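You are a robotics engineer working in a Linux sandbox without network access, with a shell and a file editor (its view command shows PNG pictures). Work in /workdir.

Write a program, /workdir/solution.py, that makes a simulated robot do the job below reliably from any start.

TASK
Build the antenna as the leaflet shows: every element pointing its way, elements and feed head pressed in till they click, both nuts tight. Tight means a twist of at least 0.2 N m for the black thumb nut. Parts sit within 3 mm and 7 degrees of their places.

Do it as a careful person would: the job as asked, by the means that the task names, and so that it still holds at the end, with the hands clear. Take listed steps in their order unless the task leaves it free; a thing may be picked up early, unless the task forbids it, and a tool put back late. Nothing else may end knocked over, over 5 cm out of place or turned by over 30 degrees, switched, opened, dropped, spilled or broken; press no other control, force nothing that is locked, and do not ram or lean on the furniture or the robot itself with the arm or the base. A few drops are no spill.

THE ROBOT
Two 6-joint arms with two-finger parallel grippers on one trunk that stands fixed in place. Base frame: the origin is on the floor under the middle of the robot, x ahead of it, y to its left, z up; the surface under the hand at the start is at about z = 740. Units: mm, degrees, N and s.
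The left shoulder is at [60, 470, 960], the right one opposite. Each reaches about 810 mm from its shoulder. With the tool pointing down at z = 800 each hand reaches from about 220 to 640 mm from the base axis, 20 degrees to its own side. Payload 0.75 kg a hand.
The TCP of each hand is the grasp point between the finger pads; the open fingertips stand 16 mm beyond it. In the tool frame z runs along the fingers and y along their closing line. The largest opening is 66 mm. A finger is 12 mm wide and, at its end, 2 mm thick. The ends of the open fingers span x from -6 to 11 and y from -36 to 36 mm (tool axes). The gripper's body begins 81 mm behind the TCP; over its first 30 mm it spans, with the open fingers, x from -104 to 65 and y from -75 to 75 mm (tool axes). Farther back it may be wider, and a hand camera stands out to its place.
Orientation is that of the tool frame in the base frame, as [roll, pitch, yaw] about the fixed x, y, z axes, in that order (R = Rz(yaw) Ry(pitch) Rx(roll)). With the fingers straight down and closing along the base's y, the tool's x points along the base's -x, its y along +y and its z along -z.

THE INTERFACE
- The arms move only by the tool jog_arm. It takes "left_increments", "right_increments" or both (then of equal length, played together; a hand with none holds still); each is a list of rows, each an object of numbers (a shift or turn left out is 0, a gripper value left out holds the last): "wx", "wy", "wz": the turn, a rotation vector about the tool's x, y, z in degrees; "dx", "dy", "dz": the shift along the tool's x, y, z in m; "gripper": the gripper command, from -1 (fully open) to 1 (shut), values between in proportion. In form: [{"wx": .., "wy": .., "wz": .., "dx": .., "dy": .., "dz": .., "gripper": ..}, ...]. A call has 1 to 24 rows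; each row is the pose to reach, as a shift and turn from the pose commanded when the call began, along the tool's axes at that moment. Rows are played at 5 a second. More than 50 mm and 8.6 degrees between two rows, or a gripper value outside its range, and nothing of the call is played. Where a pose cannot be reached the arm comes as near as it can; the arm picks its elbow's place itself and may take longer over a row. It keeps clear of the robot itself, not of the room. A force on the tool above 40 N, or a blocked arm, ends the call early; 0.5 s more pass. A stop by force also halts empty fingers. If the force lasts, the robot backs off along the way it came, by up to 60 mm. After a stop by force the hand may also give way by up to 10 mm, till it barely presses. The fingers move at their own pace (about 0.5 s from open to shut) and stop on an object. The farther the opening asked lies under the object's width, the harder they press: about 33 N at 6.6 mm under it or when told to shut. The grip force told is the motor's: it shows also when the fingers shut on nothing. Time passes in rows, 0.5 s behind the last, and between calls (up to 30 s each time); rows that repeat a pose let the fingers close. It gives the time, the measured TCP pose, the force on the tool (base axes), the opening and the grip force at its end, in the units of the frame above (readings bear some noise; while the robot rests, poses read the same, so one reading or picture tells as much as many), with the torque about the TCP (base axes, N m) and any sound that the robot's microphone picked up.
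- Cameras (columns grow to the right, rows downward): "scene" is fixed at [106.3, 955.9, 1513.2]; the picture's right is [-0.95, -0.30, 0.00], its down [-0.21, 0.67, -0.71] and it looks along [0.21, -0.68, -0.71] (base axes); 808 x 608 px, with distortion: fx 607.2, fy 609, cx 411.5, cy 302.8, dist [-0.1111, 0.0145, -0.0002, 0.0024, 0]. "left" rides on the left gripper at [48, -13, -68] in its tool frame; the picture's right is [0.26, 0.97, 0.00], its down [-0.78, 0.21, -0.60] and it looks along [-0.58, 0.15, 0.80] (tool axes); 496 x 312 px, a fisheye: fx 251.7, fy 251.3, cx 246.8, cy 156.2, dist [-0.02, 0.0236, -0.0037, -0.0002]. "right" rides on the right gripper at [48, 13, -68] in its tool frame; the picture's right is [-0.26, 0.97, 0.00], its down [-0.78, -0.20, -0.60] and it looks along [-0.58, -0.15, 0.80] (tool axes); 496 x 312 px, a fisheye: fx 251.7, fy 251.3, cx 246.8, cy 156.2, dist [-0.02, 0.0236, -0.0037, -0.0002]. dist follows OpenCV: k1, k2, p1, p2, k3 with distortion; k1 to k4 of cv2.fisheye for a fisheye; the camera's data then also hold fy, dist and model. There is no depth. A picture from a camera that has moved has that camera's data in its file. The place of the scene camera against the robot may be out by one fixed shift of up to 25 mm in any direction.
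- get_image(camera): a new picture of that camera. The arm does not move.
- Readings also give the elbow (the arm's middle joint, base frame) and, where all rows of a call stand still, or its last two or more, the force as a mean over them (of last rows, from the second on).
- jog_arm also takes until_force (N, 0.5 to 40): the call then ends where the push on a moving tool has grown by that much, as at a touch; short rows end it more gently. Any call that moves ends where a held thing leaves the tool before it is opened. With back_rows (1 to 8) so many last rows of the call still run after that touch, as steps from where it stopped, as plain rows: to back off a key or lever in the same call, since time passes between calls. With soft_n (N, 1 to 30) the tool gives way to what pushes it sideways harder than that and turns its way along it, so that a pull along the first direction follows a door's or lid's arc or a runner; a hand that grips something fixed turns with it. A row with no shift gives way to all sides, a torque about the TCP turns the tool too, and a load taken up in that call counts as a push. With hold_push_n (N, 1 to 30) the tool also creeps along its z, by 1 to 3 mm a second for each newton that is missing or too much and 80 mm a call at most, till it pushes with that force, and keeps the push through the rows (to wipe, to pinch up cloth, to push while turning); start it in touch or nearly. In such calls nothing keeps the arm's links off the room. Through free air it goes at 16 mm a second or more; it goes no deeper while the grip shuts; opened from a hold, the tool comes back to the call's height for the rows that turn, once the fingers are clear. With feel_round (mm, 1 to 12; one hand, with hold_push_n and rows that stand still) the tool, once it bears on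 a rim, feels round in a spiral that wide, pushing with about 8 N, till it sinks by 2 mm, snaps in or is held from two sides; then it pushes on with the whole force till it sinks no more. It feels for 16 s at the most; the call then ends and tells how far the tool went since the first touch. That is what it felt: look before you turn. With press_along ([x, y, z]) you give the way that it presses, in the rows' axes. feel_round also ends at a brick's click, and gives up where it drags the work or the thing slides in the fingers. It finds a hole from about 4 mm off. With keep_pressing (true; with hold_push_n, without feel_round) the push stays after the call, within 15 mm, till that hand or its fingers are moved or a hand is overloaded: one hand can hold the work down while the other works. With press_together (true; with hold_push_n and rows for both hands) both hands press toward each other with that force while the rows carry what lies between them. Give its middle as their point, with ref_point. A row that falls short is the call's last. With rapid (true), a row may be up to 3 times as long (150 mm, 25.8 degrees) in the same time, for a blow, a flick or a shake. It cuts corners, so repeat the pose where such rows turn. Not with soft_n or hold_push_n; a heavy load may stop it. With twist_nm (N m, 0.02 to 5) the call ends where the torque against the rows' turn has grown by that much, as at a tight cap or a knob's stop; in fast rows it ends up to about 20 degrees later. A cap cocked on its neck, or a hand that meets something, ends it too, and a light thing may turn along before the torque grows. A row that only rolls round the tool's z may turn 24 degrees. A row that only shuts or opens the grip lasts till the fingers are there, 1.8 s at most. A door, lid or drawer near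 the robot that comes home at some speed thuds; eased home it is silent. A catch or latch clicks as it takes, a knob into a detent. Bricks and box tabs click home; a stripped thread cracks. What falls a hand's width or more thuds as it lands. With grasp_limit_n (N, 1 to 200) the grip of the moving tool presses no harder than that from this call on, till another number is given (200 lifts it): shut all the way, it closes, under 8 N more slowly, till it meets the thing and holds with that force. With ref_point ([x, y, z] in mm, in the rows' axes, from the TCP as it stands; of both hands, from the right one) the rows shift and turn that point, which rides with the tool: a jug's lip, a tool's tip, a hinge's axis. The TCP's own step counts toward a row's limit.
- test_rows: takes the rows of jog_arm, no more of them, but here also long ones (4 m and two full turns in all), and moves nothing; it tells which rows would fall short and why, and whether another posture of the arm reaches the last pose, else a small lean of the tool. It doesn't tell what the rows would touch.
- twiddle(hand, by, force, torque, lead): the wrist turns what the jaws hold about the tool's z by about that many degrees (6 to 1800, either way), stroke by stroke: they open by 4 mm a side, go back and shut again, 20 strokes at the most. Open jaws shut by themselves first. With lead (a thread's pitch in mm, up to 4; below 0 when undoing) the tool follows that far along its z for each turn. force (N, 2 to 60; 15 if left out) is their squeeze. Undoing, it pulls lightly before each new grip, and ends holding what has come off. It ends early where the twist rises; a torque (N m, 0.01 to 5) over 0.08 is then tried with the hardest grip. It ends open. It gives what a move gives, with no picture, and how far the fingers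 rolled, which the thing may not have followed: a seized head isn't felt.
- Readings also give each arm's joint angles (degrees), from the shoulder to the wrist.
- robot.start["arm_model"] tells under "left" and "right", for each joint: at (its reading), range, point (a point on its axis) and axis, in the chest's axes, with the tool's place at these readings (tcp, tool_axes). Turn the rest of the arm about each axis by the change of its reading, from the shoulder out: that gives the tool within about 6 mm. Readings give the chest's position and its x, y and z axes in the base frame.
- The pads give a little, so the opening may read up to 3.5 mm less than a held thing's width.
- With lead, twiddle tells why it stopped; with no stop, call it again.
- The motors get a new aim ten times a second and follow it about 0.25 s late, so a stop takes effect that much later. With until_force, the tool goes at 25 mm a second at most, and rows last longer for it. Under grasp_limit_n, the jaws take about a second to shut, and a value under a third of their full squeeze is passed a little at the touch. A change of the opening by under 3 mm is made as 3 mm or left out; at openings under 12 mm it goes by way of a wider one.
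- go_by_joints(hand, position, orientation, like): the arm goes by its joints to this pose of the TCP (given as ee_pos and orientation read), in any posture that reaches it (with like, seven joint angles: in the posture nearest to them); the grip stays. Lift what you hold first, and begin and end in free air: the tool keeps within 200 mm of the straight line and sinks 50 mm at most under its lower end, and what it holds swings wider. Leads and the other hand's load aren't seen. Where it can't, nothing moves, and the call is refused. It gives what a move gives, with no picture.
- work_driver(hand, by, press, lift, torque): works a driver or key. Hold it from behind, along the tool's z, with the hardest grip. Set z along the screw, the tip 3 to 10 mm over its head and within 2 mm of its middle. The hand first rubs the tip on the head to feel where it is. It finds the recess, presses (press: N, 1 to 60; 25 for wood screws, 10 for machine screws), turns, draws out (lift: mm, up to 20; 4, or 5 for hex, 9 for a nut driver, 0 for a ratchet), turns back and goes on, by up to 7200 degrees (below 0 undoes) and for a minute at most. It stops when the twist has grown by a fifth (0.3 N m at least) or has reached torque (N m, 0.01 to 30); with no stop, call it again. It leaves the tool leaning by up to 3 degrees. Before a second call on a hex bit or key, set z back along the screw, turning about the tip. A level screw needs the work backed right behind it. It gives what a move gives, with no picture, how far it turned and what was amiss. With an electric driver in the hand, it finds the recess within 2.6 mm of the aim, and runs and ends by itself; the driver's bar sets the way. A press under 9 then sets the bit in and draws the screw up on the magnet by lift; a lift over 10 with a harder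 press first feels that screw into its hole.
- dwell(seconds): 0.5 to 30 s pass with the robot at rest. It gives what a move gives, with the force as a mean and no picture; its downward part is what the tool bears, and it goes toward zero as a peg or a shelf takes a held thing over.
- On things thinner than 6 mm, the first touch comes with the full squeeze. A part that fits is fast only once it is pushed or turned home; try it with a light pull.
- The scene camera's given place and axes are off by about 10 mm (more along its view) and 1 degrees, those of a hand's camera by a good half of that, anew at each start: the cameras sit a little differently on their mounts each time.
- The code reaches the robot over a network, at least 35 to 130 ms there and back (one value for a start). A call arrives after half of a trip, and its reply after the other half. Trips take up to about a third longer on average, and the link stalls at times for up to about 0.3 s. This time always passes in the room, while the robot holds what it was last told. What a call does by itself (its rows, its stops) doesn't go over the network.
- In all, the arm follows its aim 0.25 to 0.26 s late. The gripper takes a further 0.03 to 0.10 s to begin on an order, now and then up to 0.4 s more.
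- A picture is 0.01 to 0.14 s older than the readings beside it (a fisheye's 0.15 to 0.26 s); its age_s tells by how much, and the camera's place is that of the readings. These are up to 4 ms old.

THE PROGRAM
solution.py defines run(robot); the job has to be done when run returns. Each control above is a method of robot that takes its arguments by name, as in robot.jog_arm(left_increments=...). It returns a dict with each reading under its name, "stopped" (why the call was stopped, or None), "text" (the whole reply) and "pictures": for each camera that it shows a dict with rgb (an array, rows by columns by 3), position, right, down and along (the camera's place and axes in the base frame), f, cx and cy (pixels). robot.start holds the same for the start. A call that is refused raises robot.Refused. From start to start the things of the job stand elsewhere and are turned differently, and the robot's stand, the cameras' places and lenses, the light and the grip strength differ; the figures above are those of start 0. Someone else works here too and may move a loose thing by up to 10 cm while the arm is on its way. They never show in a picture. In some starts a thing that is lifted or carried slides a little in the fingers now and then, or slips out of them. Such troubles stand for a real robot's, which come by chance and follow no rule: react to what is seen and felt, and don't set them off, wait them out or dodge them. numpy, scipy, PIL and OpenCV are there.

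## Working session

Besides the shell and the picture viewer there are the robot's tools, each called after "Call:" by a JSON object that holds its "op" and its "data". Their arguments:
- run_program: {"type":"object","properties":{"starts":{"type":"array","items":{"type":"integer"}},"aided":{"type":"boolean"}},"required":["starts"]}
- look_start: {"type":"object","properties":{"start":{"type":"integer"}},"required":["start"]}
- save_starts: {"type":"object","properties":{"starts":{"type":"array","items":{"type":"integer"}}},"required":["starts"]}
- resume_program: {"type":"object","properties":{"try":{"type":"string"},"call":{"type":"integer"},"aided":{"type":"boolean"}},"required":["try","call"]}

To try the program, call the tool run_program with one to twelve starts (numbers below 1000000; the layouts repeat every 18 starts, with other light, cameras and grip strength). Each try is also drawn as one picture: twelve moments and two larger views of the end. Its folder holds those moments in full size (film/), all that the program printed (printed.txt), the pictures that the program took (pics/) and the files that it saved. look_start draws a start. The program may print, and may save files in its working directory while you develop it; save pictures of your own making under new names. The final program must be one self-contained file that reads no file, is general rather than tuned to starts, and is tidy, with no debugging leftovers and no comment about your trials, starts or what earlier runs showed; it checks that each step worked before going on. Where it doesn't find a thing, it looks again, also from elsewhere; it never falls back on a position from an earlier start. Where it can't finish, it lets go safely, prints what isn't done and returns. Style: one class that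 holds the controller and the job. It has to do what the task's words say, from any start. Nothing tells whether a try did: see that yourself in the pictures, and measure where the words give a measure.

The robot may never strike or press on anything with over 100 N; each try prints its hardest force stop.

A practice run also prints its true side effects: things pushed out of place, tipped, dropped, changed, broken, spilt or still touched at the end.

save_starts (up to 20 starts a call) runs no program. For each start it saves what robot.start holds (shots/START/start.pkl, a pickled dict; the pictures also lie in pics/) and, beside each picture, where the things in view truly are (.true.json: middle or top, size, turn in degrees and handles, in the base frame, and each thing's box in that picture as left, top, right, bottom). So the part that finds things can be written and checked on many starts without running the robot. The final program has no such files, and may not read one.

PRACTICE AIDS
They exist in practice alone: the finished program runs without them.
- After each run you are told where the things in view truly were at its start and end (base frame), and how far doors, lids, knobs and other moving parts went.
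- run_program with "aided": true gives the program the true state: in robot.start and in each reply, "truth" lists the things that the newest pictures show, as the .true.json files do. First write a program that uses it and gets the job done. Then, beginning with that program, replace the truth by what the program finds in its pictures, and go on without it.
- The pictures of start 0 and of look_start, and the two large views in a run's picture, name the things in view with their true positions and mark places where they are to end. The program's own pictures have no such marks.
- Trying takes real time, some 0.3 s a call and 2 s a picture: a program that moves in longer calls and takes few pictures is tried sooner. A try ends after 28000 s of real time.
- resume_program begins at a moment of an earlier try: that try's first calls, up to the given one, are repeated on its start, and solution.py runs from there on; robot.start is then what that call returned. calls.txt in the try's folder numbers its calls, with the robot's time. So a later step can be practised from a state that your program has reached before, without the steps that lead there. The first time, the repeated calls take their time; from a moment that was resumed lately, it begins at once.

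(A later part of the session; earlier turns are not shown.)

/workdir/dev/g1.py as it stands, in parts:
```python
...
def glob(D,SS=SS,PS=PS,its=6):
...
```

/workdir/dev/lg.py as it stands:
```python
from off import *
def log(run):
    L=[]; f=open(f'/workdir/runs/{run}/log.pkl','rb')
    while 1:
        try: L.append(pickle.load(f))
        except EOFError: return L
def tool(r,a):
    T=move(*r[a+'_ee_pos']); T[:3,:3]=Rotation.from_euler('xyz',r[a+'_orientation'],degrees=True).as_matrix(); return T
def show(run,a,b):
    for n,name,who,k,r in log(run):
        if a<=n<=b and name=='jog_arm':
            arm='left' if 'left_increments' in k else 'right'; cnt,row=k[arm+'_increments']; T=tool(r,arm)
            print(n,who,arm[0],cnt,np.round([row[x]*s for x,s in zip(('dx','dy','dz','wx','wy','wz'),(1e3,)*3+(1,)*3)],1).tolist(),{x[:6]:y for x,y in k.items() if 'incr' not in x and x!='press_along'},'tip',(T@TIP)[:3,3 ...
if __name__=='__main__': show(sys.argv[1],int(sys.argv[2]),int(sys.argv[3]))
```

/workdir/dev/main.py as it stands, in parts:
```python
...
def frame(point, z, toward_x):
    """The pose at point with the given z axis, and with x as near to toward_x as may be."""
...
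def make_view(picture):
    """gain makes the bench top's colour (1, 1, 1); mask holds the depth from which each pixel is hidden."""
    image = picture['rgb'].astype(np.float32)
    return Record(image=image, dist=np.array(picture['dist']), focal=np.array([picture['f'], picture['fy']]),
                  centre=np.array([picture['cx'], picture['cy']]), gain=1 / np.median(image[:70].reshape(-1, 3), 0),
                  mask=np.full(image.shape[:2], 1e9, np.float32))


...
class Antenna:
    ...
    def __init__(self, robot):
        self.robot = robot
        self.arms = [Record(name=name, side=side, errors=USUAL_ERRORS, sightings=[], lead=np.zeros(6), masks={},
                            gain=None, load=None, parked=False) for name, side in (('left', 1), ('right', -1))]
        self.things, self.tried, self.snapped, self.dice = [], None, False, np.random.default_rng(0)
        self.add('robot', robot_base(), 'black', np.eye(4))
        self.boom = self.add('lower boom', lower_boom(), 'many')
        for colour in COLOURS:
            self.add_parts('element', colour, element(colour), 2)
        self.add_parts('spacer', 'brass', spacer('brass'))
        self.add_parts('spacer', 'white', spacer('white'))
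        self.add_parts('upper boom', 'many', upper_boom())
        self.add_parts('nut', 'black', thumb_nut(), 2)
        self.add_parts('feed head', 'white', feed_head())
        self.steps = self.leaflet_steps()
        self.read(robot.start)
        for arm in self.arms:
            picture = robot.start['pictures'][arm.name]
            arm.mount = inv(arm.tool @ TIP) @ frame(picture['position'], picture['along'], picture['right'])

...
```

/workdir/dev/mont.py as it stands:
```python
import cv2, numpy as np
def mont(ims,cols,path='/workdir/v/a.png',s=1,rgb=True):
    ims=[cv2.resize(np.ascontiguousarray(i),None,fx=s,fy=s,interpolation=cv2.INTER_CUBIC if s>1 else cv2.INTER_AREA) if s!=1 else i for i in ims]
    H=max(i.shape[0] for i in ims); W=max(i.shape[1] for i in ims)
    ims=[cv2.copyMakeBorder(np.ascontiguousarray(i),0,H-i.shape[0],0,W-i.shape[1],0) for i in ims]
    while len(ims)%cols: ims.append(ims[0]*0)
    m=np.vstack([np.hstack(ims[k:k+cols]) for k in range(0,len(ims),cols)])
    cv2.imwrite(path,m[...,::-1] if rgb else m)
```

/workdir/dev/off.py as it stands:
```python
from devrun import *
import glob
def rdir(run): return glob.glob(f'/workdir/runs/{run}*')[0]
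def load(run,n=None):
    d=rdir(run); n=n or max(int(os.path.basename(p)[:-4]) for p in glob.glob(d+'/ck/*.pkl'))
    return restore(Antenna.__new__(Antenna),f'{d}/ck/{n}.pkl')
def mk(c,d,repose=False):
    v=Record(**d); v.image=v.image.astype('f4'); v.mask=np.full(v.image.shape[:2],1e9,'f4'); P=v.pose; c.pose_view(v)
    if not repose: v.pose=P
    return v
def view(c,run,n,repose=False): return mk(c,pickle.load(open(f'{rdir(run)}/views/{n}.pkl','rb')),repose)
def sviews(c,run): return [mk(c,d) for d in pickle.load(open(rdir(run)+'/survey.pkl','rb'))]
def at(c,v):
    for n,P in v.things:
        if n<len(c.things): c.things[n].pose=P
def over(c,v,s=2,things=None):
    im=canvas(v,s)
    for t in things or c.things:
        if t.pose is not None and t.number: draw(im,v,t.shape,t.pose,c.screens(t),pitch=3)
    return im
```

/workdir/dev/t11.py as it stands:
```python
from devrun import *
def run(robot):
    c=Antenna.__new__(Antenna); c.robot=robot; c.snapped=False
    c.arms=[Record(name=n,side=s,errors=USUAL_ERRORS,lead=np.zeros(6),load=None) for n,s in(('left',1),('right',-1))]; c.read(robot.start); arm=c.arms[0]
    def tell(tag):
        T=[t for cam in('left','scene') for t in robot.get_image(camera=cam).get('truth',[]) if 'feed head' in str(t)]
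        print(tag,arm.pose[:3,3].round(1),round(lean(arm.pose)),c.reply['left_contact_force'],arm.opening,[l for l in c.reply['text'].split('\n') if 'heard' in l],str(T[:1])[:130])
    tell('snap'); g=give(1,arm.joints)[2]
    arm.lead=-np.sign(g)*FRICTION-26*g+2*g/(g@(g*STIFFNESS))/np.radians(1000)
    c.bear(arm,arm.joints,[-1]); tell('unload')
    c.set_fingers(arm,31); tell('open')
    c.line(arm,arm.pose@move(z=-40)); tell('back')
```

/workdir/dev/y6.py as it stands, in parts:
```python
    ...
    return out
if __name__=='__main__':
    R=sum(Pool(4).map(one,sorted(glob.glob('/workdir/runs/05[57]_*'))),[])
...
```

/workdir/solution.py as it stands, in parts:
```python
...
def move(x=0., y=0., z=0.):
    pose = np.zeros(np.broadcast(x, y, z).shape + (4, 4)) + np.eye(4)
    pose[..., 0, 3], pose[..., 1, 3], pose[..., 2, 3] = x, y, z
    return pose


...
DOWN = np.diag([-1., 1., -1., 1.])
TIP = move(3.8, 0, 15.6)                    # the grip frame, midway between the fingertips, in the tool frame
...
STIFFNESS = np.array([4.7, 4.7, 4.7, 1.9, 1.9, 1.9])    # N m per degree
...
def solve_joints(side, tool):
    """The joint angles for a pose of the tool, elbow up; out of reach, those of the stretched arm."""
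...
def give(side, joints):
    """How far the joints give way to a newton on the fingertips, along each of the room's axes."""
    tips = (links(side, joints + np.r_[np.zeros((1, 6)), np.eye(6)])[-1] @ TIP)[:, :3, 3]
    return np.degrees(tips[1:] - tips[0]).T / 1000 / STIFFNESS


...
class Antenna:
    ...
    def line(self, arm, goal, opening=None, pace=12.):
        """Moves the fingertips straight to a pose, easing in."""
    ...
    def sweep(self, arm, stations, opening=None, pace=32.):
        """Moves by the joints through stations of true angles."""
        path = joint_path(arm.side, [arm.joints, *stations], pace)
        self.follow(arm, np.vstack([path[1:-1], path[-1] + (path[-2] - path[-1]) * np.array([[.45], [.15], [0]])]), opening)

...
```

Call:
{"op": "resume_program", "data": {"try": "060_start177", "call": 1210, "aided": true}}

```text
start 177: the program ran to its end; ended at 2430 s after 11 calls; force stops 0; side effects: none; picture: runs/062_start177/film.png
truly, at the start (base frame, mm): upper boom middle [233.0, 114.0, 758.0], turned 96.0 degrees; red antenna element middle [598.0, 562.0, 747.0], turned 35.0 degrees; red antenna element middle [573.0, -298.0, 747.0], turned -61.0 degrees; orange antenna element middle [318.0, 476.0, 747.0], turned -86.0 degrees; orange antenna element middle [548.0, 88.0, 747.0], turned -146.0 degrees; yellow antenna element middle [375.0, 278.0, 747.0], turned -124.0 degrees; yellow antenna element middle [304.0, -388.0, 747.0], turned -7.0 degrees; green antenna element middle [582.0, 325.0, 747.0], turned -118.0 degrees; green antenna element middle [333.0, -225.0, 747.0], turned -70.0 degrees; blue antenna element middle [420.0, 581.0, 747.0], turned 50.0 degrees; blue antenna element middle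 [552.0, -56.0, 747.0], turned -49.0 degrees; purple antenna element middle [297.0, 255.0, 748.0], turned 92.0 degrees; purple antenna element middle [665.0, -213.0, 748.0], turned -171.0 degrees; brass spacer middle [527.0, 177.0, 750.0], turned -102.0 degrees; white spacer middle [335.0, 107.0, 750.0], turned -12.0 degrees; black thumb nut middle [328.0, 158.0, 748.0], turned 78.0 degrees
truly, at the end (base frame, mm): upper boom middle [450.0, 90.0, 840.0], turned -90.0 degrees; red antenna element middle [520.0, 226.0, 812.0], turned -89.0 degrees; red antenna element middle [380.0, 225.0, 852.0], turned 90.0 degrees; orange antenna element middle [508.0, 168.0, 852.0], turned -90.0 degrees; orange antenna element middle [392.0, 168.0, 812.0], turned 90.0 degrees; yellow antenna element middle [498.0, 117.0, 812.0], turned -90.0 degrees; yellow antenna element middle [403.0, 117.0, 852.0], turned 90.0 degrees; green antenna element middle [489.0, 70.0, 852.0], turned -90.0 degrees; green antenna element middle [411.0, 71.0, 812.0], turned 90.0 degrees; blue antenna element middle [482.0, 29.0, 812.0], turned -90.0 degrees; blue antenna element middle [419.0, 29.0, 852.0], turned 89.0 degrees; purple antenna element middle [424.0, -11.0, 812.0], turned 90.0 degrees; purple antenna element middle [476.0, -11.0, 852.0], turned -90.0 degrees; brass spacer middle [450.0, 264.0, 820.0], turned -135.0 degrees; white spacer middle [450.0, -48.0, 820.0], turned -61.0 degrees; black thumb nut middle [450.0, 264.0, 858.0], turned -119.0 degrees
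snap [446.2 -89.8 861.3] 43 [14.2, -14.2, 21.8] 20.9 ['heard: snap'] []
unload [446.6 -90.3 863.3] 42 [-8.4, 9.0, -9.7] 20.9 [] []
open [447.4 -93.9 869.9] 43 [-0.1, 1.1, -2.5] 30.9 [] []
back [446.6 -66.4 896.7] 42 [7.8, -9.3, -1.3] 30.9 [] []
```

```bash
cd /workdir; cp cache/solution_060.py solution.py
```

```text
(no output)
```

```bash
cd /workdir/dev; export OMP_NUM_THREADS=1 OPENBLAS_NUM_THREADS=1; cat > y8.py <<'E'
from lg import *
R=[]
for d in sorted(glob.glob('/workdir/runs/05[57]_*')):
    run=os.path.basename(d); L=[x for x in log(run) if x[1]=='jog_arm']
    for a,b,c in zip(L,L[1:],L[2:]):
        arm='left' if 'left_increments' in a[3] else 'right'
        if (a[3].get('until_force') in(38,.5) or 'feel_round' in a[3]) and c[2]=='set_fingers' and b[2]=='follow' and 15<a[4][arm+'_gripper_width']<22:
            z=[(tool(x[4],arm)@TIP)[2,3] for x in (a,b,c)]; side=1 if arm=='left' else -1; g=give(side,solve_joints(side,tool(a[4],arm)))[2]; comp=g@(g*STIFFNESS)*np.radians(1000)
            R.append((a[3].get('until_force',0),a[4][arm+'_gripper_width']>19,z[1]-z[0],z[2]-z[0],comp,(z[2]-z[0])/comp,b[4][arm+'_contact_force'][2]))
R=np.array(R)
for u in (0,.5,38):
    for f in (0,1):
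        S=R[(R[:,0]==u)&(R[:,1]==f)]
        if len(S): print(u,f,len(S),'rise held, rise open, mm/N, N, Fz'); print(np.percentile(S[:,2:],[0,10,50,90,100],axis=0).T.round(1))
E
python3 y8.py; cd ..; printf "def run(robot):\n    print([t for t in robot.get_image(camera='scene')['truth'] if 'red' in str(t)[:40]])\n" > solution.py
```

```text
0 0 62 rise held, rise open, mm/N, N, Fz
[[ -0.3  -0.1   0.1   0.3   3.7]
 [ -0.1   0.1   3.    4.7   5.7]
 [  0.8   0.9   1.1   1.6   2.3]
 [ -0.1   0.1   2.5   4.4   6.1]
 [-18.2 -14.4 -11.   -4.5  -2.1]]
38 0 107 rise held, rise open, mm/N, N, Fz
[[ -1.2  -0.4   0.1   3.    4.8]
 [ -1.1  -0.2   3.3   5.8   7.8]
 [  0.8   0.9   1.2   1.8   2. ]
 [ -0.8  -0.2   2.7   5.    7. ]
 [-19.2 -16.3  -9.7  -3.6  -0.2]]
38 1 14 rise held, rise open, mm/N, N, Fz
[[ -0.3  -0.3  -0.    1.    4.7]
 [  0.7   1.5   4.5   7.7  12. ]
 [  1.4   1.5   1.9   2.    2.4]
 [  0.4   0.7   2.4   4.1   6.3]
 [-11.6 -10.7  -7.9  -5.5  -4.1]]
```

Call:
{"op": "resume_program", "data": {"try": "058_start134", "call": 301, "aided": true}}

```text
start 134: the program ran to its end; ended at 668 s after 1 calls; force stops 0; side effects: antenna red is still touched; antenna red does not stay where it was left; picture: runs/063_start134/film.png
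truly, at the start (base frame, mm): upper boom middle [300.0, 120.0, 758.0], turned -90.0 degrees; red antenna element middle [431.0, 576.0, 747.0], turned -6.0 degrees; red antenna element middle [586.0, -125.0, 760.0], turned -90.0 degrees; orange antenna element middle [382.0, 127.0, 747.0], turned -88.0 degrees; orange antenna element middle [381.0, -311.0, 747.0], turned -95.0 degrees; yellow antenna element middle [385.0, 245.0, 747.0], turned -124.0 degrees; yellow antenna element middle [521.0, -310.0, 747.0], turned -46.0 degrees; green antenna element middle [570.0, 626.0, 747.0], turned 48.0 degrees; green antenna element middle [609.0, 144.0, 747.0], turned 46.0 degrees; blue antenna element middle [407.0, 436.0, 747.0], turned 57.0 degrees; purple antenna element middle [608.0, 250.0, 748.0], turned 133.0 degrees; purple antenna element middle [657.0, -263.0, 748.0], turned 52.0 degrees; brass spacer middle [344.0, 342.0, 750.0], turned -19.0 degrees; white spacer middle [446.0, 75.0, 750.0], turned 130.0 degrees; black thumb nut middle [638.0, -72.0, 748.0], turned -29.0 degrees; black thumb nut middle [394.0, -56.0, 748.0], turned 46.0 degrees
truly, at the end (base frame, mm): upper boom middle [300.0, 120.0, 758.0], turned -90.0 degrees; red antenna element middle [570.0, 275.0, 816.0], turned -90.0 degrees; red antenna element middle [371.0, -131.0, 747.0], turned 21.0 degrees; orange antenna element middle [382.0, 127.0, 747.0], turned -88.0 degrees; orange antenna element middle [381.0, -311.0, 747.0], turned -95.0 degrees; yellow antenna element middle [423.0, 307.0, 747.0], turned 45.0 degrees; yellow antenna element middle [521.0, -310.0, 747.0], turned -46.0 degrees; green antenna element middle [570.0, 626.0, 747.0], turned 48.0 degrees; green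 antenna element middle [604.0, 408.0, 747.0], turned 44.0 degrees; blue antenna element middle [407.0, 436.0, 747.0], turned 57.0 degrees; blue antenna element middle [527.0, -48.0, 747.0], turned -95.0 degrees; purple antenna element middle [604.0, 314.0, 748.0], turned 89.0 degrees; brass spacer middle [344.0, 342.0, 750.0], turned -19.0 degrees; white spacer middle [418.0, 363.0, 750.0], turned -117.0 degrees; black thumb nut middle [638.0, -72.0, 748.0], turned -29.0 degrees; black thumb nut middle [394.0, -56.0, 748.0], turned 46.0 degrees
[{'name': 'red antenna element', 'centre': [570.0, 275.0, 816.0], 'size': [18.0, 159.0, 29.0], 'yaw': -90.0, 'tilt': 2, 'foot_top_z': [798.0, 833.0]}, {'name': 'red antenna element', 'centre': [371.0, -131.0, 747.0], 'size': [18.0, 159.0, 29.0], 'yaw': 21.0, 'tilt': 6, 'foot_top_z': [724.0, 770.0]}]
```

```bash
cd /workdir; cp cache/solution_060.py solution.py
```

```text
(no output)
```

```bash
cd /workdir; sed -i 's/\[-1\]); tell/[3]); tell/' dev/t11.py; cat >> dev/t11.py <<'E'
    c.line(arm,move(z=60)@arm.pose)
    c.sweep(arm,[solve_joints(1,move(280,540,1000)@DOWN@inv(TIP))]); tell('parked')
E
printf "import sys; sys.path.insert(0,'/workdir/dev')\nfrom t11 import run\n" > solution.py
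```

```text
(no output)
```

Call:
{"op": "resume_program", "data": {"try": "060_start177", "call": 1210, "aided": true}}

```text
start 177: the program ran to its end; ended at 2439 s after 16 calls; force stops 0; side effects: none; picture: runs/064_start177/film.png
truly, at the start (base frame, mm): upper boom middle [233.0, 114.0, 758.0], turned 96.0 degrees; red antenna element middle [598.0, 562.0, 747.0], turned 35.0 degrees; red antenna element middle [573.0, -298.0, 747.0], turned -61.0 degrees; orange antenna element middle [318.0, 476.0, 747.0], turned -86.0 degrees; orange antenna element middle [548.0, 88.0, 747.0], turned -146.0 degrees; yellow antenna element middle [375.0, 278.0, 747.0], turned -124.0 degrees; yellow antenna element middle [304.0, -388.0, 747.0], turned -7.0 degrees; green antenna element middle [582.0, 325.0, 747.0], turned -118.0 degrees; green antenna element middle [333.0, -225.0, 747.0], turned -70.0 degrees; blue antenna element middle [420.0, 581.0, 747.0], turned 50.0 degrees; blue antenna element middle [552.0, -56.0, 747.0], turned -49.0 degrees; purple antenna element middle [297.0, 255.0, 748.0], turned 92.0 degrees; purple antenna element middle [665.0, -213.0, 748.0], turned -171.0 degrees; brass spacer middle [527.0, 177.0, 750.0], turned -102.0 degrees; white spacer middle [335.0, 107.0, 750.0], turned -12.0 degrees; black thumb nut middle [328.0, 158.0, 748.0], turned 78.0 degrees
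truly, at the end (base frame, mm): upper boom middle [450.0, 90.0, 840.0], turned -90.0 degrees; red antenna element middle [520.0, 226.0, 812.0], turned -89.0 degrees; red antenna element middle [380.0, 225.0, 852.0], turned 90.0 degrees; orange antenna element middle [508.0, 168.0, 852.0], turned -90.0 degrees; orange antenna element middle [392.0, 168.0, 812.0], turned 90.0 degrees; yellow antenna element middle [403.0, 117.0, 852.0], turned 90.0 degrees; green antenna element middle [489.0, 70.0, 852.0], turned -90.0 degrees; green antenna element middle [411.0, 71.0, 812.0], turned 90.0 degrees; blue antenna element middle [482.0, 29.0, 812.0], turned -90.0 degrees; blue antenna element middle [419.0, 29.0, 852.0], turned 89.0 degrees; purple antenna element middle [424.0, -11.0, 812.0], turned 90.0 degrees; purple antenna element middle [476.0, -11.0, 852.0], turned -90.0 degrees; brass spacer middle [450.0, 264.0, 820.0], turned -135.0 degrees; white spacer middle [450.0, -48.0, 820.0], turned -61.0 degrees; black thumb nut middle [450.0, 264.0, 858.0], turned -119.0 degrees; black thumb nut middle [450.0, -48.0, 858.0], turned -30.0 degrees
snap [446.2 -89.8 861.3] 43 [14.2, -14.2, 21.8] 20.9 ['heard: snap'] []
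unload [446.4 -90.1 861.1] 42 [0.4, -1.6, 0.6] 20.9 [] []
open [446.7 -89.8 860.7] 42 [-3.0, 3.3, 1.0] 30.9 [] []
back [447.  -65.3 894.3] 42 [7.3, -8.9, -1.5] 30.9 [] []
parked [ 278.4  539.5 1001.2] 2 [5.0, 0.5, 0.5] 30.9 [] []
```

```bash
cd /workdir; cp cache/solution_060.py solution.py
```

```text
(no output)
```

```bash
cd /workdir; sed -i "s/in('left','scene')/in('right','scene')/" dev/t11.py; printf "import sys; sys.path.insert(0,'/workdir/dev')\nfrom t11 import run\n" > solution.py; cat runs/060_start177/pics/1220_*.json | tr -d ' \n' | cut -c1-700; grep -n "^def seek" -A12 src/d_see.py; grep -n "^def fit" -A34 src/d_see.py
```

```text
150:def seek(view, shape, pose, reach, spread, screens=()):
151-    """The fit of a shape that may show some pixels away from where its pose puts it."""
152-    swing = slide(view, shape, pose, reach, screens)[1]
153-    return fit([view], shape, view.pose @ swing @ inv(view.pose) @ pose, spread, screens, (7, 5, 3, 2, 1.5))
154-
102:def fit(views, shape, guess, spread, screens=(), reaches=(5, 3, 2, 1.5), start=None, about=None):
103-    """The pose of a shape that suits the pictures best. spread: how far it may lie from guess along and about the axes
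104-    of a frame (its own unless told). Gives the pose, what the pictures tell of it and the share of edge points that agree.
105-    Blur makes painted and bare things look fatter or thinner than they are; that is fitted along with the pose."""
106-    pose, local = guess if start is None else start, np.eye(4) if about is None else inv(about) @ guess
107-    measure = np.eye(8)
108-    measure[:6, :6] = np.kron(np.eye(2), local[:3, :3])
109-    measure[:3, 3:6] = np.radians(np.cross(local[:3, 3], local[:3, :3].T).T)
110-    stiffness = measure.T / np.square([*spread, .4, .4]) @ measure
111-    for reach in reaches:
112-        matches = [(view, edge_points(view, shape, pose, screens)) for view in views]
113-        matches = [(view, match_edges(view, found, reach)) for view, found in matches if len(found.points)]
114-        if not matches:
115-            return Record(pose=pose, score=0., count=0, good=np.zeros(0), knowledge=np.zeros((6, 6)))
116-        slope = np.vstack([found.slope @ view.pose[:3, :3].T @ pose[:3, :3] for view, found in matches])
117-        points, offset, strength, crease, paint = (np.concatenate([getattr(found, name) for _, found in matches])
118-                                                   for name in ('points', 'offset', 'strength', 'crease', 'paint'))
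119-        jacobian = np.c_[slope, np.radians(np.cross(points, slope)), paint.any(1), ~paint.any(1) & ~crease]
120-        astray, step = np.r_[to_step(inv(guess) @ pose), 0, 0], np.zeros(8)
121-        for width in reach * np.array([1, .6, .4, .3, .3]):
122-            weight = strength * np.where(crease, .5, 1) / (1 + ((offset - jacobian @ step) / width) ** 2) ** 2 / reach
123-            step = np.linalg.solve(jacobian.T * weight @ jacobian + stiffness, jacobian.T @ (weight * offset) - stiffness @ astray)
124-        pose = pose @ to_pose(step[:6])
125-        good = strength * np.exp(-(offset - jacobian @ step) ** 2)
126-    return Record(pose=pose, good=good[~crease], count=(~crease).sum(), score=good[~crease].sum() / max((~crease).sum(), 1),
127-                  knowledge=(jacobian.T * good ** 2 @ jacobian)[:6, :6] / 4)
128-
129-
130-def slide(view, shape, pose, reach, screens=(), step=2):
131-    """Shifts the drawing of a shape over the picture. Gives the best score and the turn of the camera that it means."""
132-    found = edge_points(view, shape, pose, screens, 5.)
133-    if len(found.points) < 8:
134-        return 0., np.eye(4)
135-    keep = np.linspace(0, len(found.points) - 1, min(len(found.points), 160)).astype(int)
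136-    ahead, normals, paint = found.ahead[keep], found.normals[keep], found.paint[keep]cat: 'runs/060_start177/pics/1220_*.json': No such file or directory
```

Call:
{"op": "resume_program", "data": {"try": "060_start177", "call": 1210, "aided": true}}

```text
start 177: the program ran to its end; ended at 2439 s after 16 calls; force stops 0; side effects: none; picture: runs/065_start177/film.png
truly, at the start (base frame, mm): upper boom middle [233.0, 114.0, 758.0], turned 96.0 degrees; red antenna element middle [598.0, 562.0, 747.0], turned 35.0 degrees; red antenna element middle [573.0, -298.0, 747.0], turned -61.0 degrees; orange antenna element middle [318.0, 476.0, 747.0], turned -86.0 degrees; orange antenna element middle [548.0, 88.0, 747.0], turned -146.0 degrees; yellow antenna element middle [375.0, 278.0, 747.0], turned -124.0 degrees; yellow antenna element middle [304.0, -388.0, 747.0], turned -7.0 degrees; green antenna element middle [582.0, 325.0, 747.0], turned -118.0 degrees; green antenna element middle [333.0, -225.0, 747.0], turned -70.0 degrees; blue antenna element middle [420.0, 581.0, 747.0], turned 50.0 degrees; blue antenna element middle [552.0, -56.0, 747.0], turned -49.0 degrees; purple antenna element middle [297.0, 255.0, 748.0], turned 92.0 degrees; purple antenna element middle [665.0, -213.0, 748.0], turned -171.0 degrees; brass spacer middle [527.0, 177.0, 750.0], turned -102.0 degrees; white spacer middle [335.0, 107.0, 750.0], turned -12.0 degrees; black thumb nut middle [328.0, 158.0, 748.0], turned 78.0 degrees
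truly, at the end (base frame, mm): upper boom middle [450.0, 90.0, 840.0], turned -90.0 degrees; red antenna element middle [520.0, 226.0, 812.0], turned -89.0 degrees; red antenna element middle [380.0, 225.0, 852.0], turned 90.0 degrees; orange antenna element middle [508.0, 168.0, 852.0], turned -90.0 degrees; yellow antenna element middle [403.0, 117.0, 852.0], turned 90.0 degrees; green antenna element middle [489.0, 70.0, 852.0], turned -90.0 degrees; blue antenna element middle [482.0, 29.0, 812.0], turned -90.0 degrees; blue antenna element middle [419.0, 29.0, 852.0], turned 89.0 degrees; purple antenna element middle [424.0, -11.0, 812.0], turned 90.0 degrees; purple antenna element middle [476.0, -11.0, 852.0], turned -90.0 degrees; brass spacer middle [450.0, 264.0, 820.0], turned -135.0 degrees; white spacer middle [450.0, -48.0, 820.0], turned -61.0 degrees; black thumb nut middle [450.0, 264.0, 858.0], turned -119.0 degrees; black thumb nut middle [450.0, -48.0, 858.0], turned -30.0 degrees; feed head middle [450.0, -87.0, 856.0], turned 91.0 degrees; spacer board middle [255.0, 400.0, 750.0], turned -90.0 degrees
snap [446.2 -89.8 861.3] 43 [14.2, -14.2, 21.8] 20.9 ['heard: snap'] []
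unload [446.4 -90.1 861.1] 42 [0.5, -0.8, 0.7] 20.9 [] []
open [446.7 -89.6 860.8] 42 [-3.4, 2.8, -0.2] 30.9 [] []
back [446.6 -65.9 894.4] 42 [6.4, -9.2, -2.6] 30.9 [] []
parked [ 278.1  539.6 1001.6] 2 [5.8, 1.4, 1.5] 30.9 [] [{'name': 'feed head', 'centre': [450.0, -87.0, 856.0], 'size': [22.0, 22.0, 37.0], 'yaw': 91.0, 'tilt': 1, 'foot_top_z': [837.0,
```

```bash
cd /workdir; cp cache/solution_060.py solution.py
```

```text
(no output)
```

```bash
cd /workdir/dev; export OMP_NUM_THREADS=1 OPENBLAS_NUM_THREADS=1; ls ../runs/060_start177/pics | sort -n | tail -6; cat > fz.py <<'E'
from off import *
import json
from mont import mont
def pics(d):
    out=[]
    for p in sorted(glob.glob(d+'/pics/*.json'),key=lambda p:int(os.path.basename(p).split('_')[0])):
        j=json.load(open(p)); out.append((int(os.path.basename(p).split('_')[0]),p,j))
    return out
def mkv(p,j):
    j=dict(j,rgb=cv2.imread(p[:-5]+'.png')[...,::-1]); v=make_view(j); v.pose=frame(j['position'],j['along'],j['right']); return v
BOOMS={9:(450,290),10:(500,340),11:(450,90),12:(450,290),13:(500,340),14:(450,290),15:(450,90),16:(500,290),17:(500,340),0:(450,190),1:(450,290),2:(450,190),8:(500,140),5:(450,190)}
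if __name__=='__main__':
    ims=[]
    for d in sorted(glob.glob('/workdir/runs/%s_*'%sys.argv[1])):
        n,p,j=pics(d)[-1]; im=cv2.imread(p[:-5]+'.png')[...,::-1]; im=np.ascontiguousarray(im[:230,130:370]); cv2.putText(im,d[-3:],(3,14),0,.5,(255,255,0),1); ims.append(im)
    mont(ims,4,s=1.5)
E
python3 fz.py 060; cat $(ls ../runs/060_start177/pics/12*.json | tail -1) | tr -d ' \n' | cut -c1-600
```

```text
1270_left.json
1270_left.png
1284_left.json
1284_left.png
1289_right.json
1289_right.png
{"position":[421.9,-138.4,1027.5],"right":[-0.8483,0.5294,-0.0149],"down":[0.424,0.6959,0.5796],"along":[0.3171,0.4853,-0.8148],"f":251.7,"cx":246.8,"cy":156.2,"fy":251.3,"dist":[-0.02,0.0236,-0.0037,-0.0002],"model":"fisheye","age_s":0.17}
```

View /workdir/v/a.png

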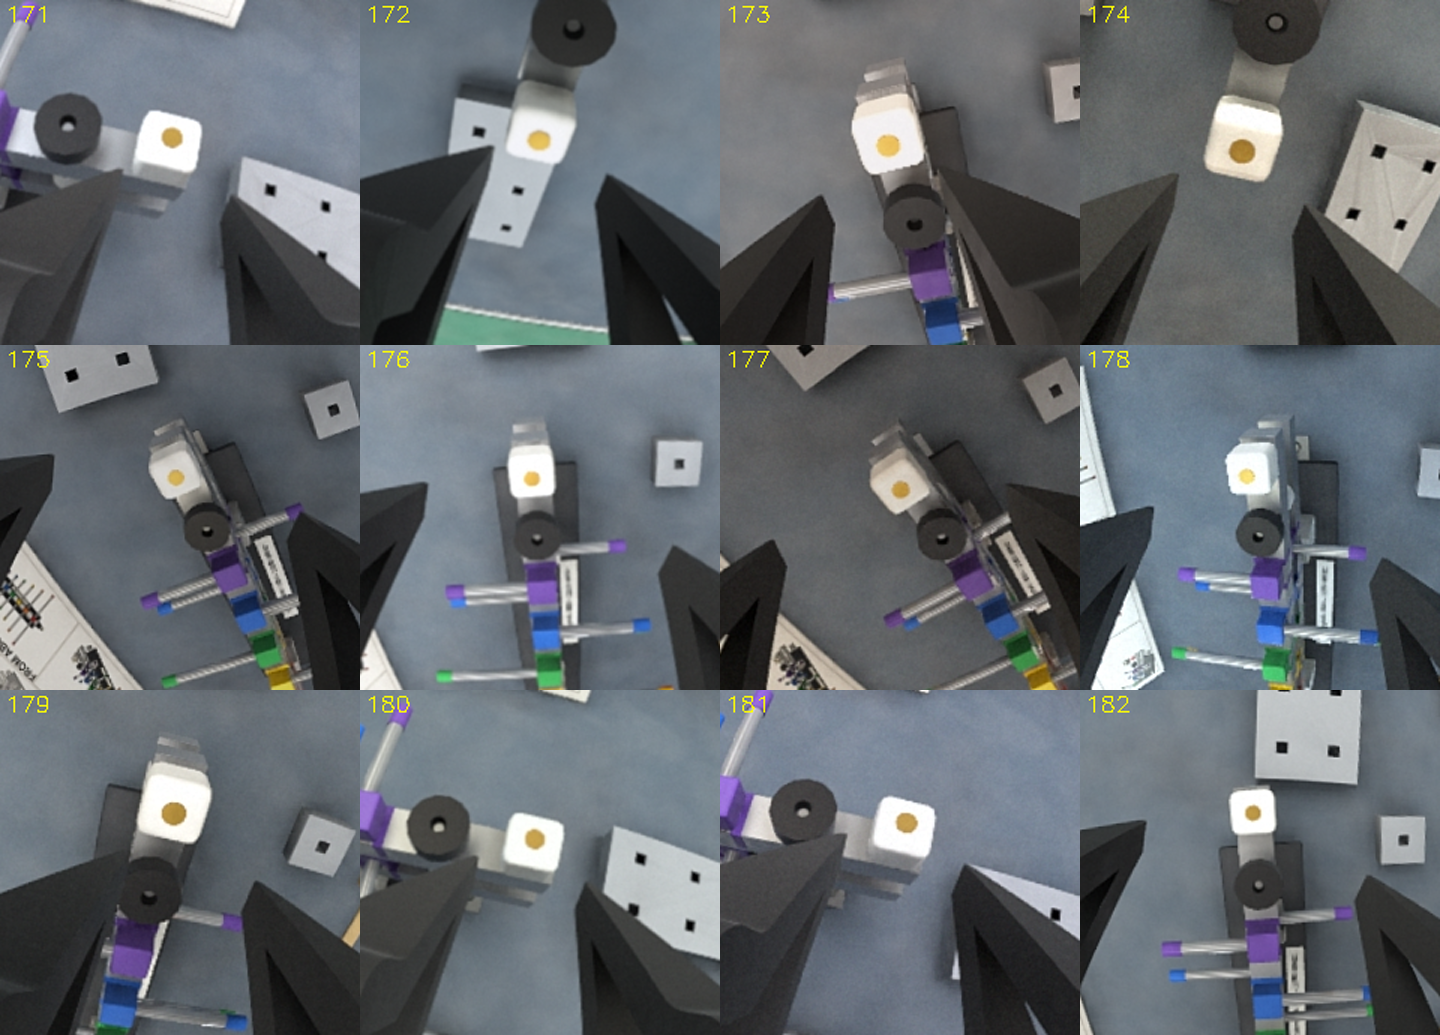

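```bash
cd /workdir/dev; export OMP_NUM_THREADS=1 OPENBLAS_NUM_THREADS=1; cat ../src/b_shape.py | sed -n 36,75p; grep -n "def thumb_nut" -A6 ../src/c_models.py; grep -n "^def element" -A10 ../src/c_models.py
```

```text
def outline(corners, paint):
    """The marks that bound a flat, painted polygon."""
    return [(a, b, (a + b) / 2 - corners.mean(0), paint) for a, b in zip(corners, np.roll(corners, -1, 0))]


def make_shape(solids, marks=(), spacing=4., dark=False):
    """solids: (corners, paint); marks: (start, end, direction away from the paint, paint).
    dark: the outline of one solid shows no better than a crease where another lies behind it."""
    planes, edges, cloud, corners = [], [], [], []
    for index, (points, paint) in enumerate(solids):
        hull = ConvexHull(points)
        faces, face_of = np.unique(hull.equations.round(4) + 0., axis=0, return_inverse=True)
        face_of = face_of.ravel()
        planes.append(faces)
        corners.append(points[hull.vertices])
        for i, triangle in enumerate(hull.simplices):
            for k, j in enumerate(hull.neighbors[i]):
                if face_of[i] < face_of[j]:
                    a, b = points[np.delete(triangle, k)]
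                    first, second = faces[face_of[i], :3], faces[face_of[j], :3]
                    edges.append(np.r_[a, b, first, second, first + second, contrast(paint), first @ second < .7, index])
            a, b, c = min((np.roll(points[triangle], k, 0) for k in range(3)), key=lambda t: norm(t[1] - t[2]))
            for share in np.linspace(0, 1, 2 + int(max(norm(b - a), norm(c - a)) / spacing)):
                cloud.append(a + share * np.linspace(b - a, c - a, 2 + int(share * norm(b - c) / spacing)))
    for a, b, away, paint in marks:
        edges.append(np.r_[a, b, np.zeros(6), away, contrast(paint), 0, -1])
    padded = np.tile([0, 0, 0, -1e3], (len(planes), max(map(len, planes), default=1), 1))
    for slot, faces in zip(padded, planes):
        slot[:len(faces)] = faces
    edges = np.array(edges)
    cloud = np.vstack(cloud or [edges[:, :3]])
    cloud = cloud[np.unique((cloud / (.8 * spacing)).round(), axis=0, return_index=True)[1]]
    bounds = np.array([(points.min(0), points.max(0)) for points in corners])
    corners = np.vstack(corners or [cloud])
    middle = (corners.min(0) + corners.max(0)) / 2
    patches = [(points.mean(0) + .7 * (points[::len(points) // 12 * 2 + 1] - points.mean(0)), paint) for points, paint in solids]
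    return Record(patches=patches, planes=padded, edges=edges, cloud=cloud, corners=corners, bounds=bounds, middle=middle,
                  radius=norm(corners - middle, axis=1).max(), dark=dark)

88:def thumb_nut():
89-    top = NUT_HEIGHT / 2
90-    return make_shape([(barrel(NUT_WIDTH / 2, (top - 11, top), 24), 'black'), (barrel(8, (-top, top - 11)), 'black')],
91-                      bore(top), dark=True)
92-
93-
94-def slab(width, length, height, along=0.):
65:def element(colour):
66-    end = LENGTHS[COLOURS.index(colour)] - 9
67-    return make_shape([(bevelled((9, 9, 8), 1.4), colour), (box((-3.9, 3.9), (-3.9, 3.9), (-20, -8)), 'metal'),
68-                       (barrel(4, (9, end - 12), 12)[:, ::-1], 'metal'), (barrel(4.7, (end - 12, end), 12)[:, ::-1], colour)])
69-
70-
71-def feed_head():
72-    """Its shaded sides are no brighter than the bench, so its outline is treated like that of bare metal."""
73-    shape = make_shape([(bevelled((11, 11, 11), 2.5), 'metal'), (box((-3.9, 3.9), (-3.9, 3.9), (-25, -11)), 'metal')],
74-                       outline(ring(4.1, 11.8, 12), 'brass'))
75-    shape.patches = [(shape.patches[0][0], 'white'), shape.patches[1], (ring(2, 11.8, 4), 'brass')]
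```

```bash
cd /workdir; grep -n "FEED_SOCKET" src/*.py; grep -n "def press" -A140 src/k_skill.py
```

```text
src/c_models.py:10:FAR_STUD, FEED_SOCKET, STUD_TOP = 312., 349., 57.
src/c_models.py:36:    marks = boom_marks(SOCKETS + (FEED_SOCKET,))
src/l_job.py:25:        add('feed head', 'white', upper, move(0, -FEED_SOCKET, 11), 'plug_in')
292:    def press(self, arm, forces):
293-        """Presses straight down with one force after the other, until something is heard to snap in.
294-        Empty fingers that press hard also rock what they press on, to free a peg that has jammed."""
295-        sway = np.r_[ring(.3, 0, 8), ring(.3, 0, 8)[:1], np.zeros((1, 3))] @ give(arm.side, arm.joints)
296-        for last, force in zip((3, *forces), forces):
297-            if self.snapped or self.bear(arm, arm.joints, np.linspace(last, force, 4)[[1, 2, 3, 3]], until_force=38):
298-                break
299-            if force > 20 and not (arm.load or self.snapped) and self.bear(arm, arm.joints + force * sway, [force], until_force=38):
300-                break
301-        self.bear(arm, arm.joints, [-1])
302-
303-    @staticmethod
304-    def offset(site, thing):
305-        """How far a part is beside a place, and how far above it."""
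306-        middle = thing.shape.middle * [0, 1, 0]
307-        x, y, z = apply(inv(site) @ thing.pose, middle) - middle
308-        return np.hypot(x, y), z
309-
310-    def give_up_try(self, arm, withdraw, trouble):
311-        self.check_load(arm)
312-        arm.misses += 1
313-        withdraw(arm)
314-        self.examine(arm)
315-        raise RuntimeError(f'the {arm.load.name} {trouble}')
316-
317-    def plug_in(self, arm, step, twist):
318-        """Presses an element or the feed head into its square hole until it snaps."""
319-        thing = arm.load
320-        peg = -thing.shape.corners[:, 2].min() - step.place[2, 3]
321-        site = self.aim(arm, step, twist, peg + HOVER)
322-        self.snapped = False
323-        self.feel_in(arm, 12)
324-        beside, above = self.offset(site, thing)
325-        entered = above < peg - 1.5 and beside < (5.5 if above < peg - 5.5 else 3.5)
326-        if entered:
327-            self.press(arm, (16, 26))
328-        sunk = peg - min(above, self.offset(site, thing)[1])
329-        if not self.snapped and not (entered and (6 if thing.kind == 'element' else 3) < sunk < peg + 6):
330-            self.give_up_try(arm, self.unplug, 'did not go into its hole')
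331-        self.release(arm)
332-        thing.pose = site @ twist
333-        if not self.snapped:
334-            self.thumb(arm, thing)
335-        if not self.snapped:
336-            raise RuntimeError(f'the {thing.name} did not snap in')
337-
338-    def thumb(self, arm, thing):
339-        """Presses on the top of a part with the shut fingers, which hold more than their grip on it does."""
340-        pose = thing.pose @ arm.grasp['pose']
341-        corner = np.clip(-20 * pose[2, 0], -4.5, 4.5)       # where a leaning fingertip touches
342-        pose = placed(pose, apply(thing.pose, (0, 0, thing.shape.corners[:, 2].max()))) @ move(-corner)
343-        self.line(arm, move(z=14) @ pose, SHUT)
344-        self.settle(arm, move(z=10) @ pose, [.7, .7, 2, 2, 2, 3])
345-        self.line(arm, move(z=1) @ pose, pace=4)
346-        self.press(arm, (8, 16, 26, 31, 35))
347-        self.line(arm, move(z=10) @ pose, pace=6)
348-        self.line(arm, arm.pose @ move(z=-STANDOFF), arm.grasp['width'] + GAPE)
349-
350-    @staticmethod
351-    def over_stud(step, thing):
352-        """The height above its place at which a part just clears the stud."""
353-        return BOOM_TOP + STUD_TOP + HOVER - thing.shape.corners[:, 2].min() - (step.base.pose @ step.place)[2, 3]
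354-
355-    def slip_on(self, arm, step, twist):
356-        """Lowers a spacer or a nut over its stud, or the upper boom over both."""
357-        thing = arm.load
358-        tolerances = (.5, .5, 2, .4, 1, .15) if thing.kind == 'upper boom' else (.5, .5, 2.2, 1.2, 1.2, 3)
359-        site = self.aim(arm, step, twist, self.over_stud(step, thing), tolerances)
360-        for _ in range(4):
361-            self.feel_in(arm, 9)
362-            beside, above = self.offset(site, thing)
363-            if beside > 4.5 or above < step.proud - 4:
364-                break
365-            if above < step.proud + 2.5:
366-                return self.release(arm)
367-            self.line(arm, move(z=above + 1.5) @ site @ twist @ arm.grasp['pose'])
368-        self.give_up_try(arm, self.lift_out, 'did not go on')
369-
370-    def stroke(self, seat):
371-        """The arm that can turn a nut farthest in one stroke, and the poses of its hand along that stroke, a row apart.
372-        Upright, the hand turns about the wrist's axis; where that is out of reach, it leans and swings round the nut."""
373-        options = []
374-        for arm, tilt in itertools.product(self.arms, range(-32, 33, 8)):
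375-            poses = (seat @ turn('z', -np.arange(0, 540, 7.5)) @ move(z=3 + abs(tilt) / 15) @ DOWN
376-                     @ turn('y', tilt) @ move(0 if tilt else TIP[0, 3], 0, 5))
377-            joints = solve_joints(arm.side, poses @ inv(TIP))
378-            for first, count in itertools.product(range(48), range(7, 24, 2)):
379-                some = joints[first:first + count]
380-                if leeway(some).min() > 3 and abs(np.diff(some, axis=0)).max() < 20:
381-                    cost = abs(tilt) / 4 - count + 2 * crowding(leeway(some).min(), 3, 15)
382-                    options.append((cost, arm, poses[first:first + count]))
383-        if not options:
384-            raise RuntimeError('neither hand can turn the nut')
385-        return min(options, key=lambda option: option[0])[1:]
386-
387-    def wring(self, arm, path, idle):
388-        """Turns a seated nut on in small steps, to well beyond the twist that is asked for. Tells whether it got tight.
389-        idle: the twist that is read while the nut runs freely."""
390-        twists = [0.]
391-        for change in np.diff(path[:5], axis=0).repeat(3, 0) / 3:
392-            if twists[-1] < 1.5 * TIGHT:
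393-                self.follow(arm, (arm.joints + change)[None])
394-                twists.append(self.reply[arm.name + '_moment'][2] - idle)
395-        return max(twists) > 1.1 * TIGHT
396-
397-    def tighten(self, step):
398-        """Screws a nut down stroke by stroke, bearing lightly on it, until it is seen to be down and felt to be tight."""
399-        nut, seat = step.thing, step.base.pose @ step.place
400-        arm, poses = self.stroke(seat)
401-        path, idling, seated, tight = solve_joints(arm.side, poses @ inv(TIP)), [], False, False
402-        self.park(self.other(arm))
403-        self.travel(arm, poses[0] @ move(z=-STANDOFF), NUT_WIDTH + 20)
404-        self.line(arm, poses[0])
405-        for _ in range(int(THREAD * 60 / len(poses)) + 8):
406-            self.settle(arm, poses[0], [1.2, 1.2, 2, 2, 2, 5])
407-            self.set_fingers(arm, SHUT)
408-            gone = arm.opening < NUT_WIDTH - 5
409-            if seated:
410-                seated, tight = False, self.wring(arm, path, np.median(idling or [.06]))
411-            elif not gone:
412-                seated = self.bear(arm, path[1:] - path[0] + arm.joints, [4], twist_nm=.15)
413-                idling += [self.reply[arm.name + '_moment'][2]] * (not seated)
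414-            self.set_fingers(arm, NUT_WIDTH + 20)
415-            self.follow(arm, path[gap(poses, arm.pose)[1].argmin()::-1])
416-            if tight:
417-                nut.pose = fit([self.look(arm)], nut.shape, seat, [1, 1, 3, 1, 1, 1], self.screens(nut), (6, 4, 2, 1.5)).pose
418-                tight = self.offset(seat, nut)[1] < 1.6
419-            if tight or gone:
420-                break
421-        self.line(arm, arm.pose @ move(z=-STANDOFF))
422-        if gone:
423-            nut.loose = True
424-            self.lose(nut)
425-        if gone or not tight:
426-            raise RuntimeError('the nut has come off its stud' if gone else 'the nut is not tight')
```

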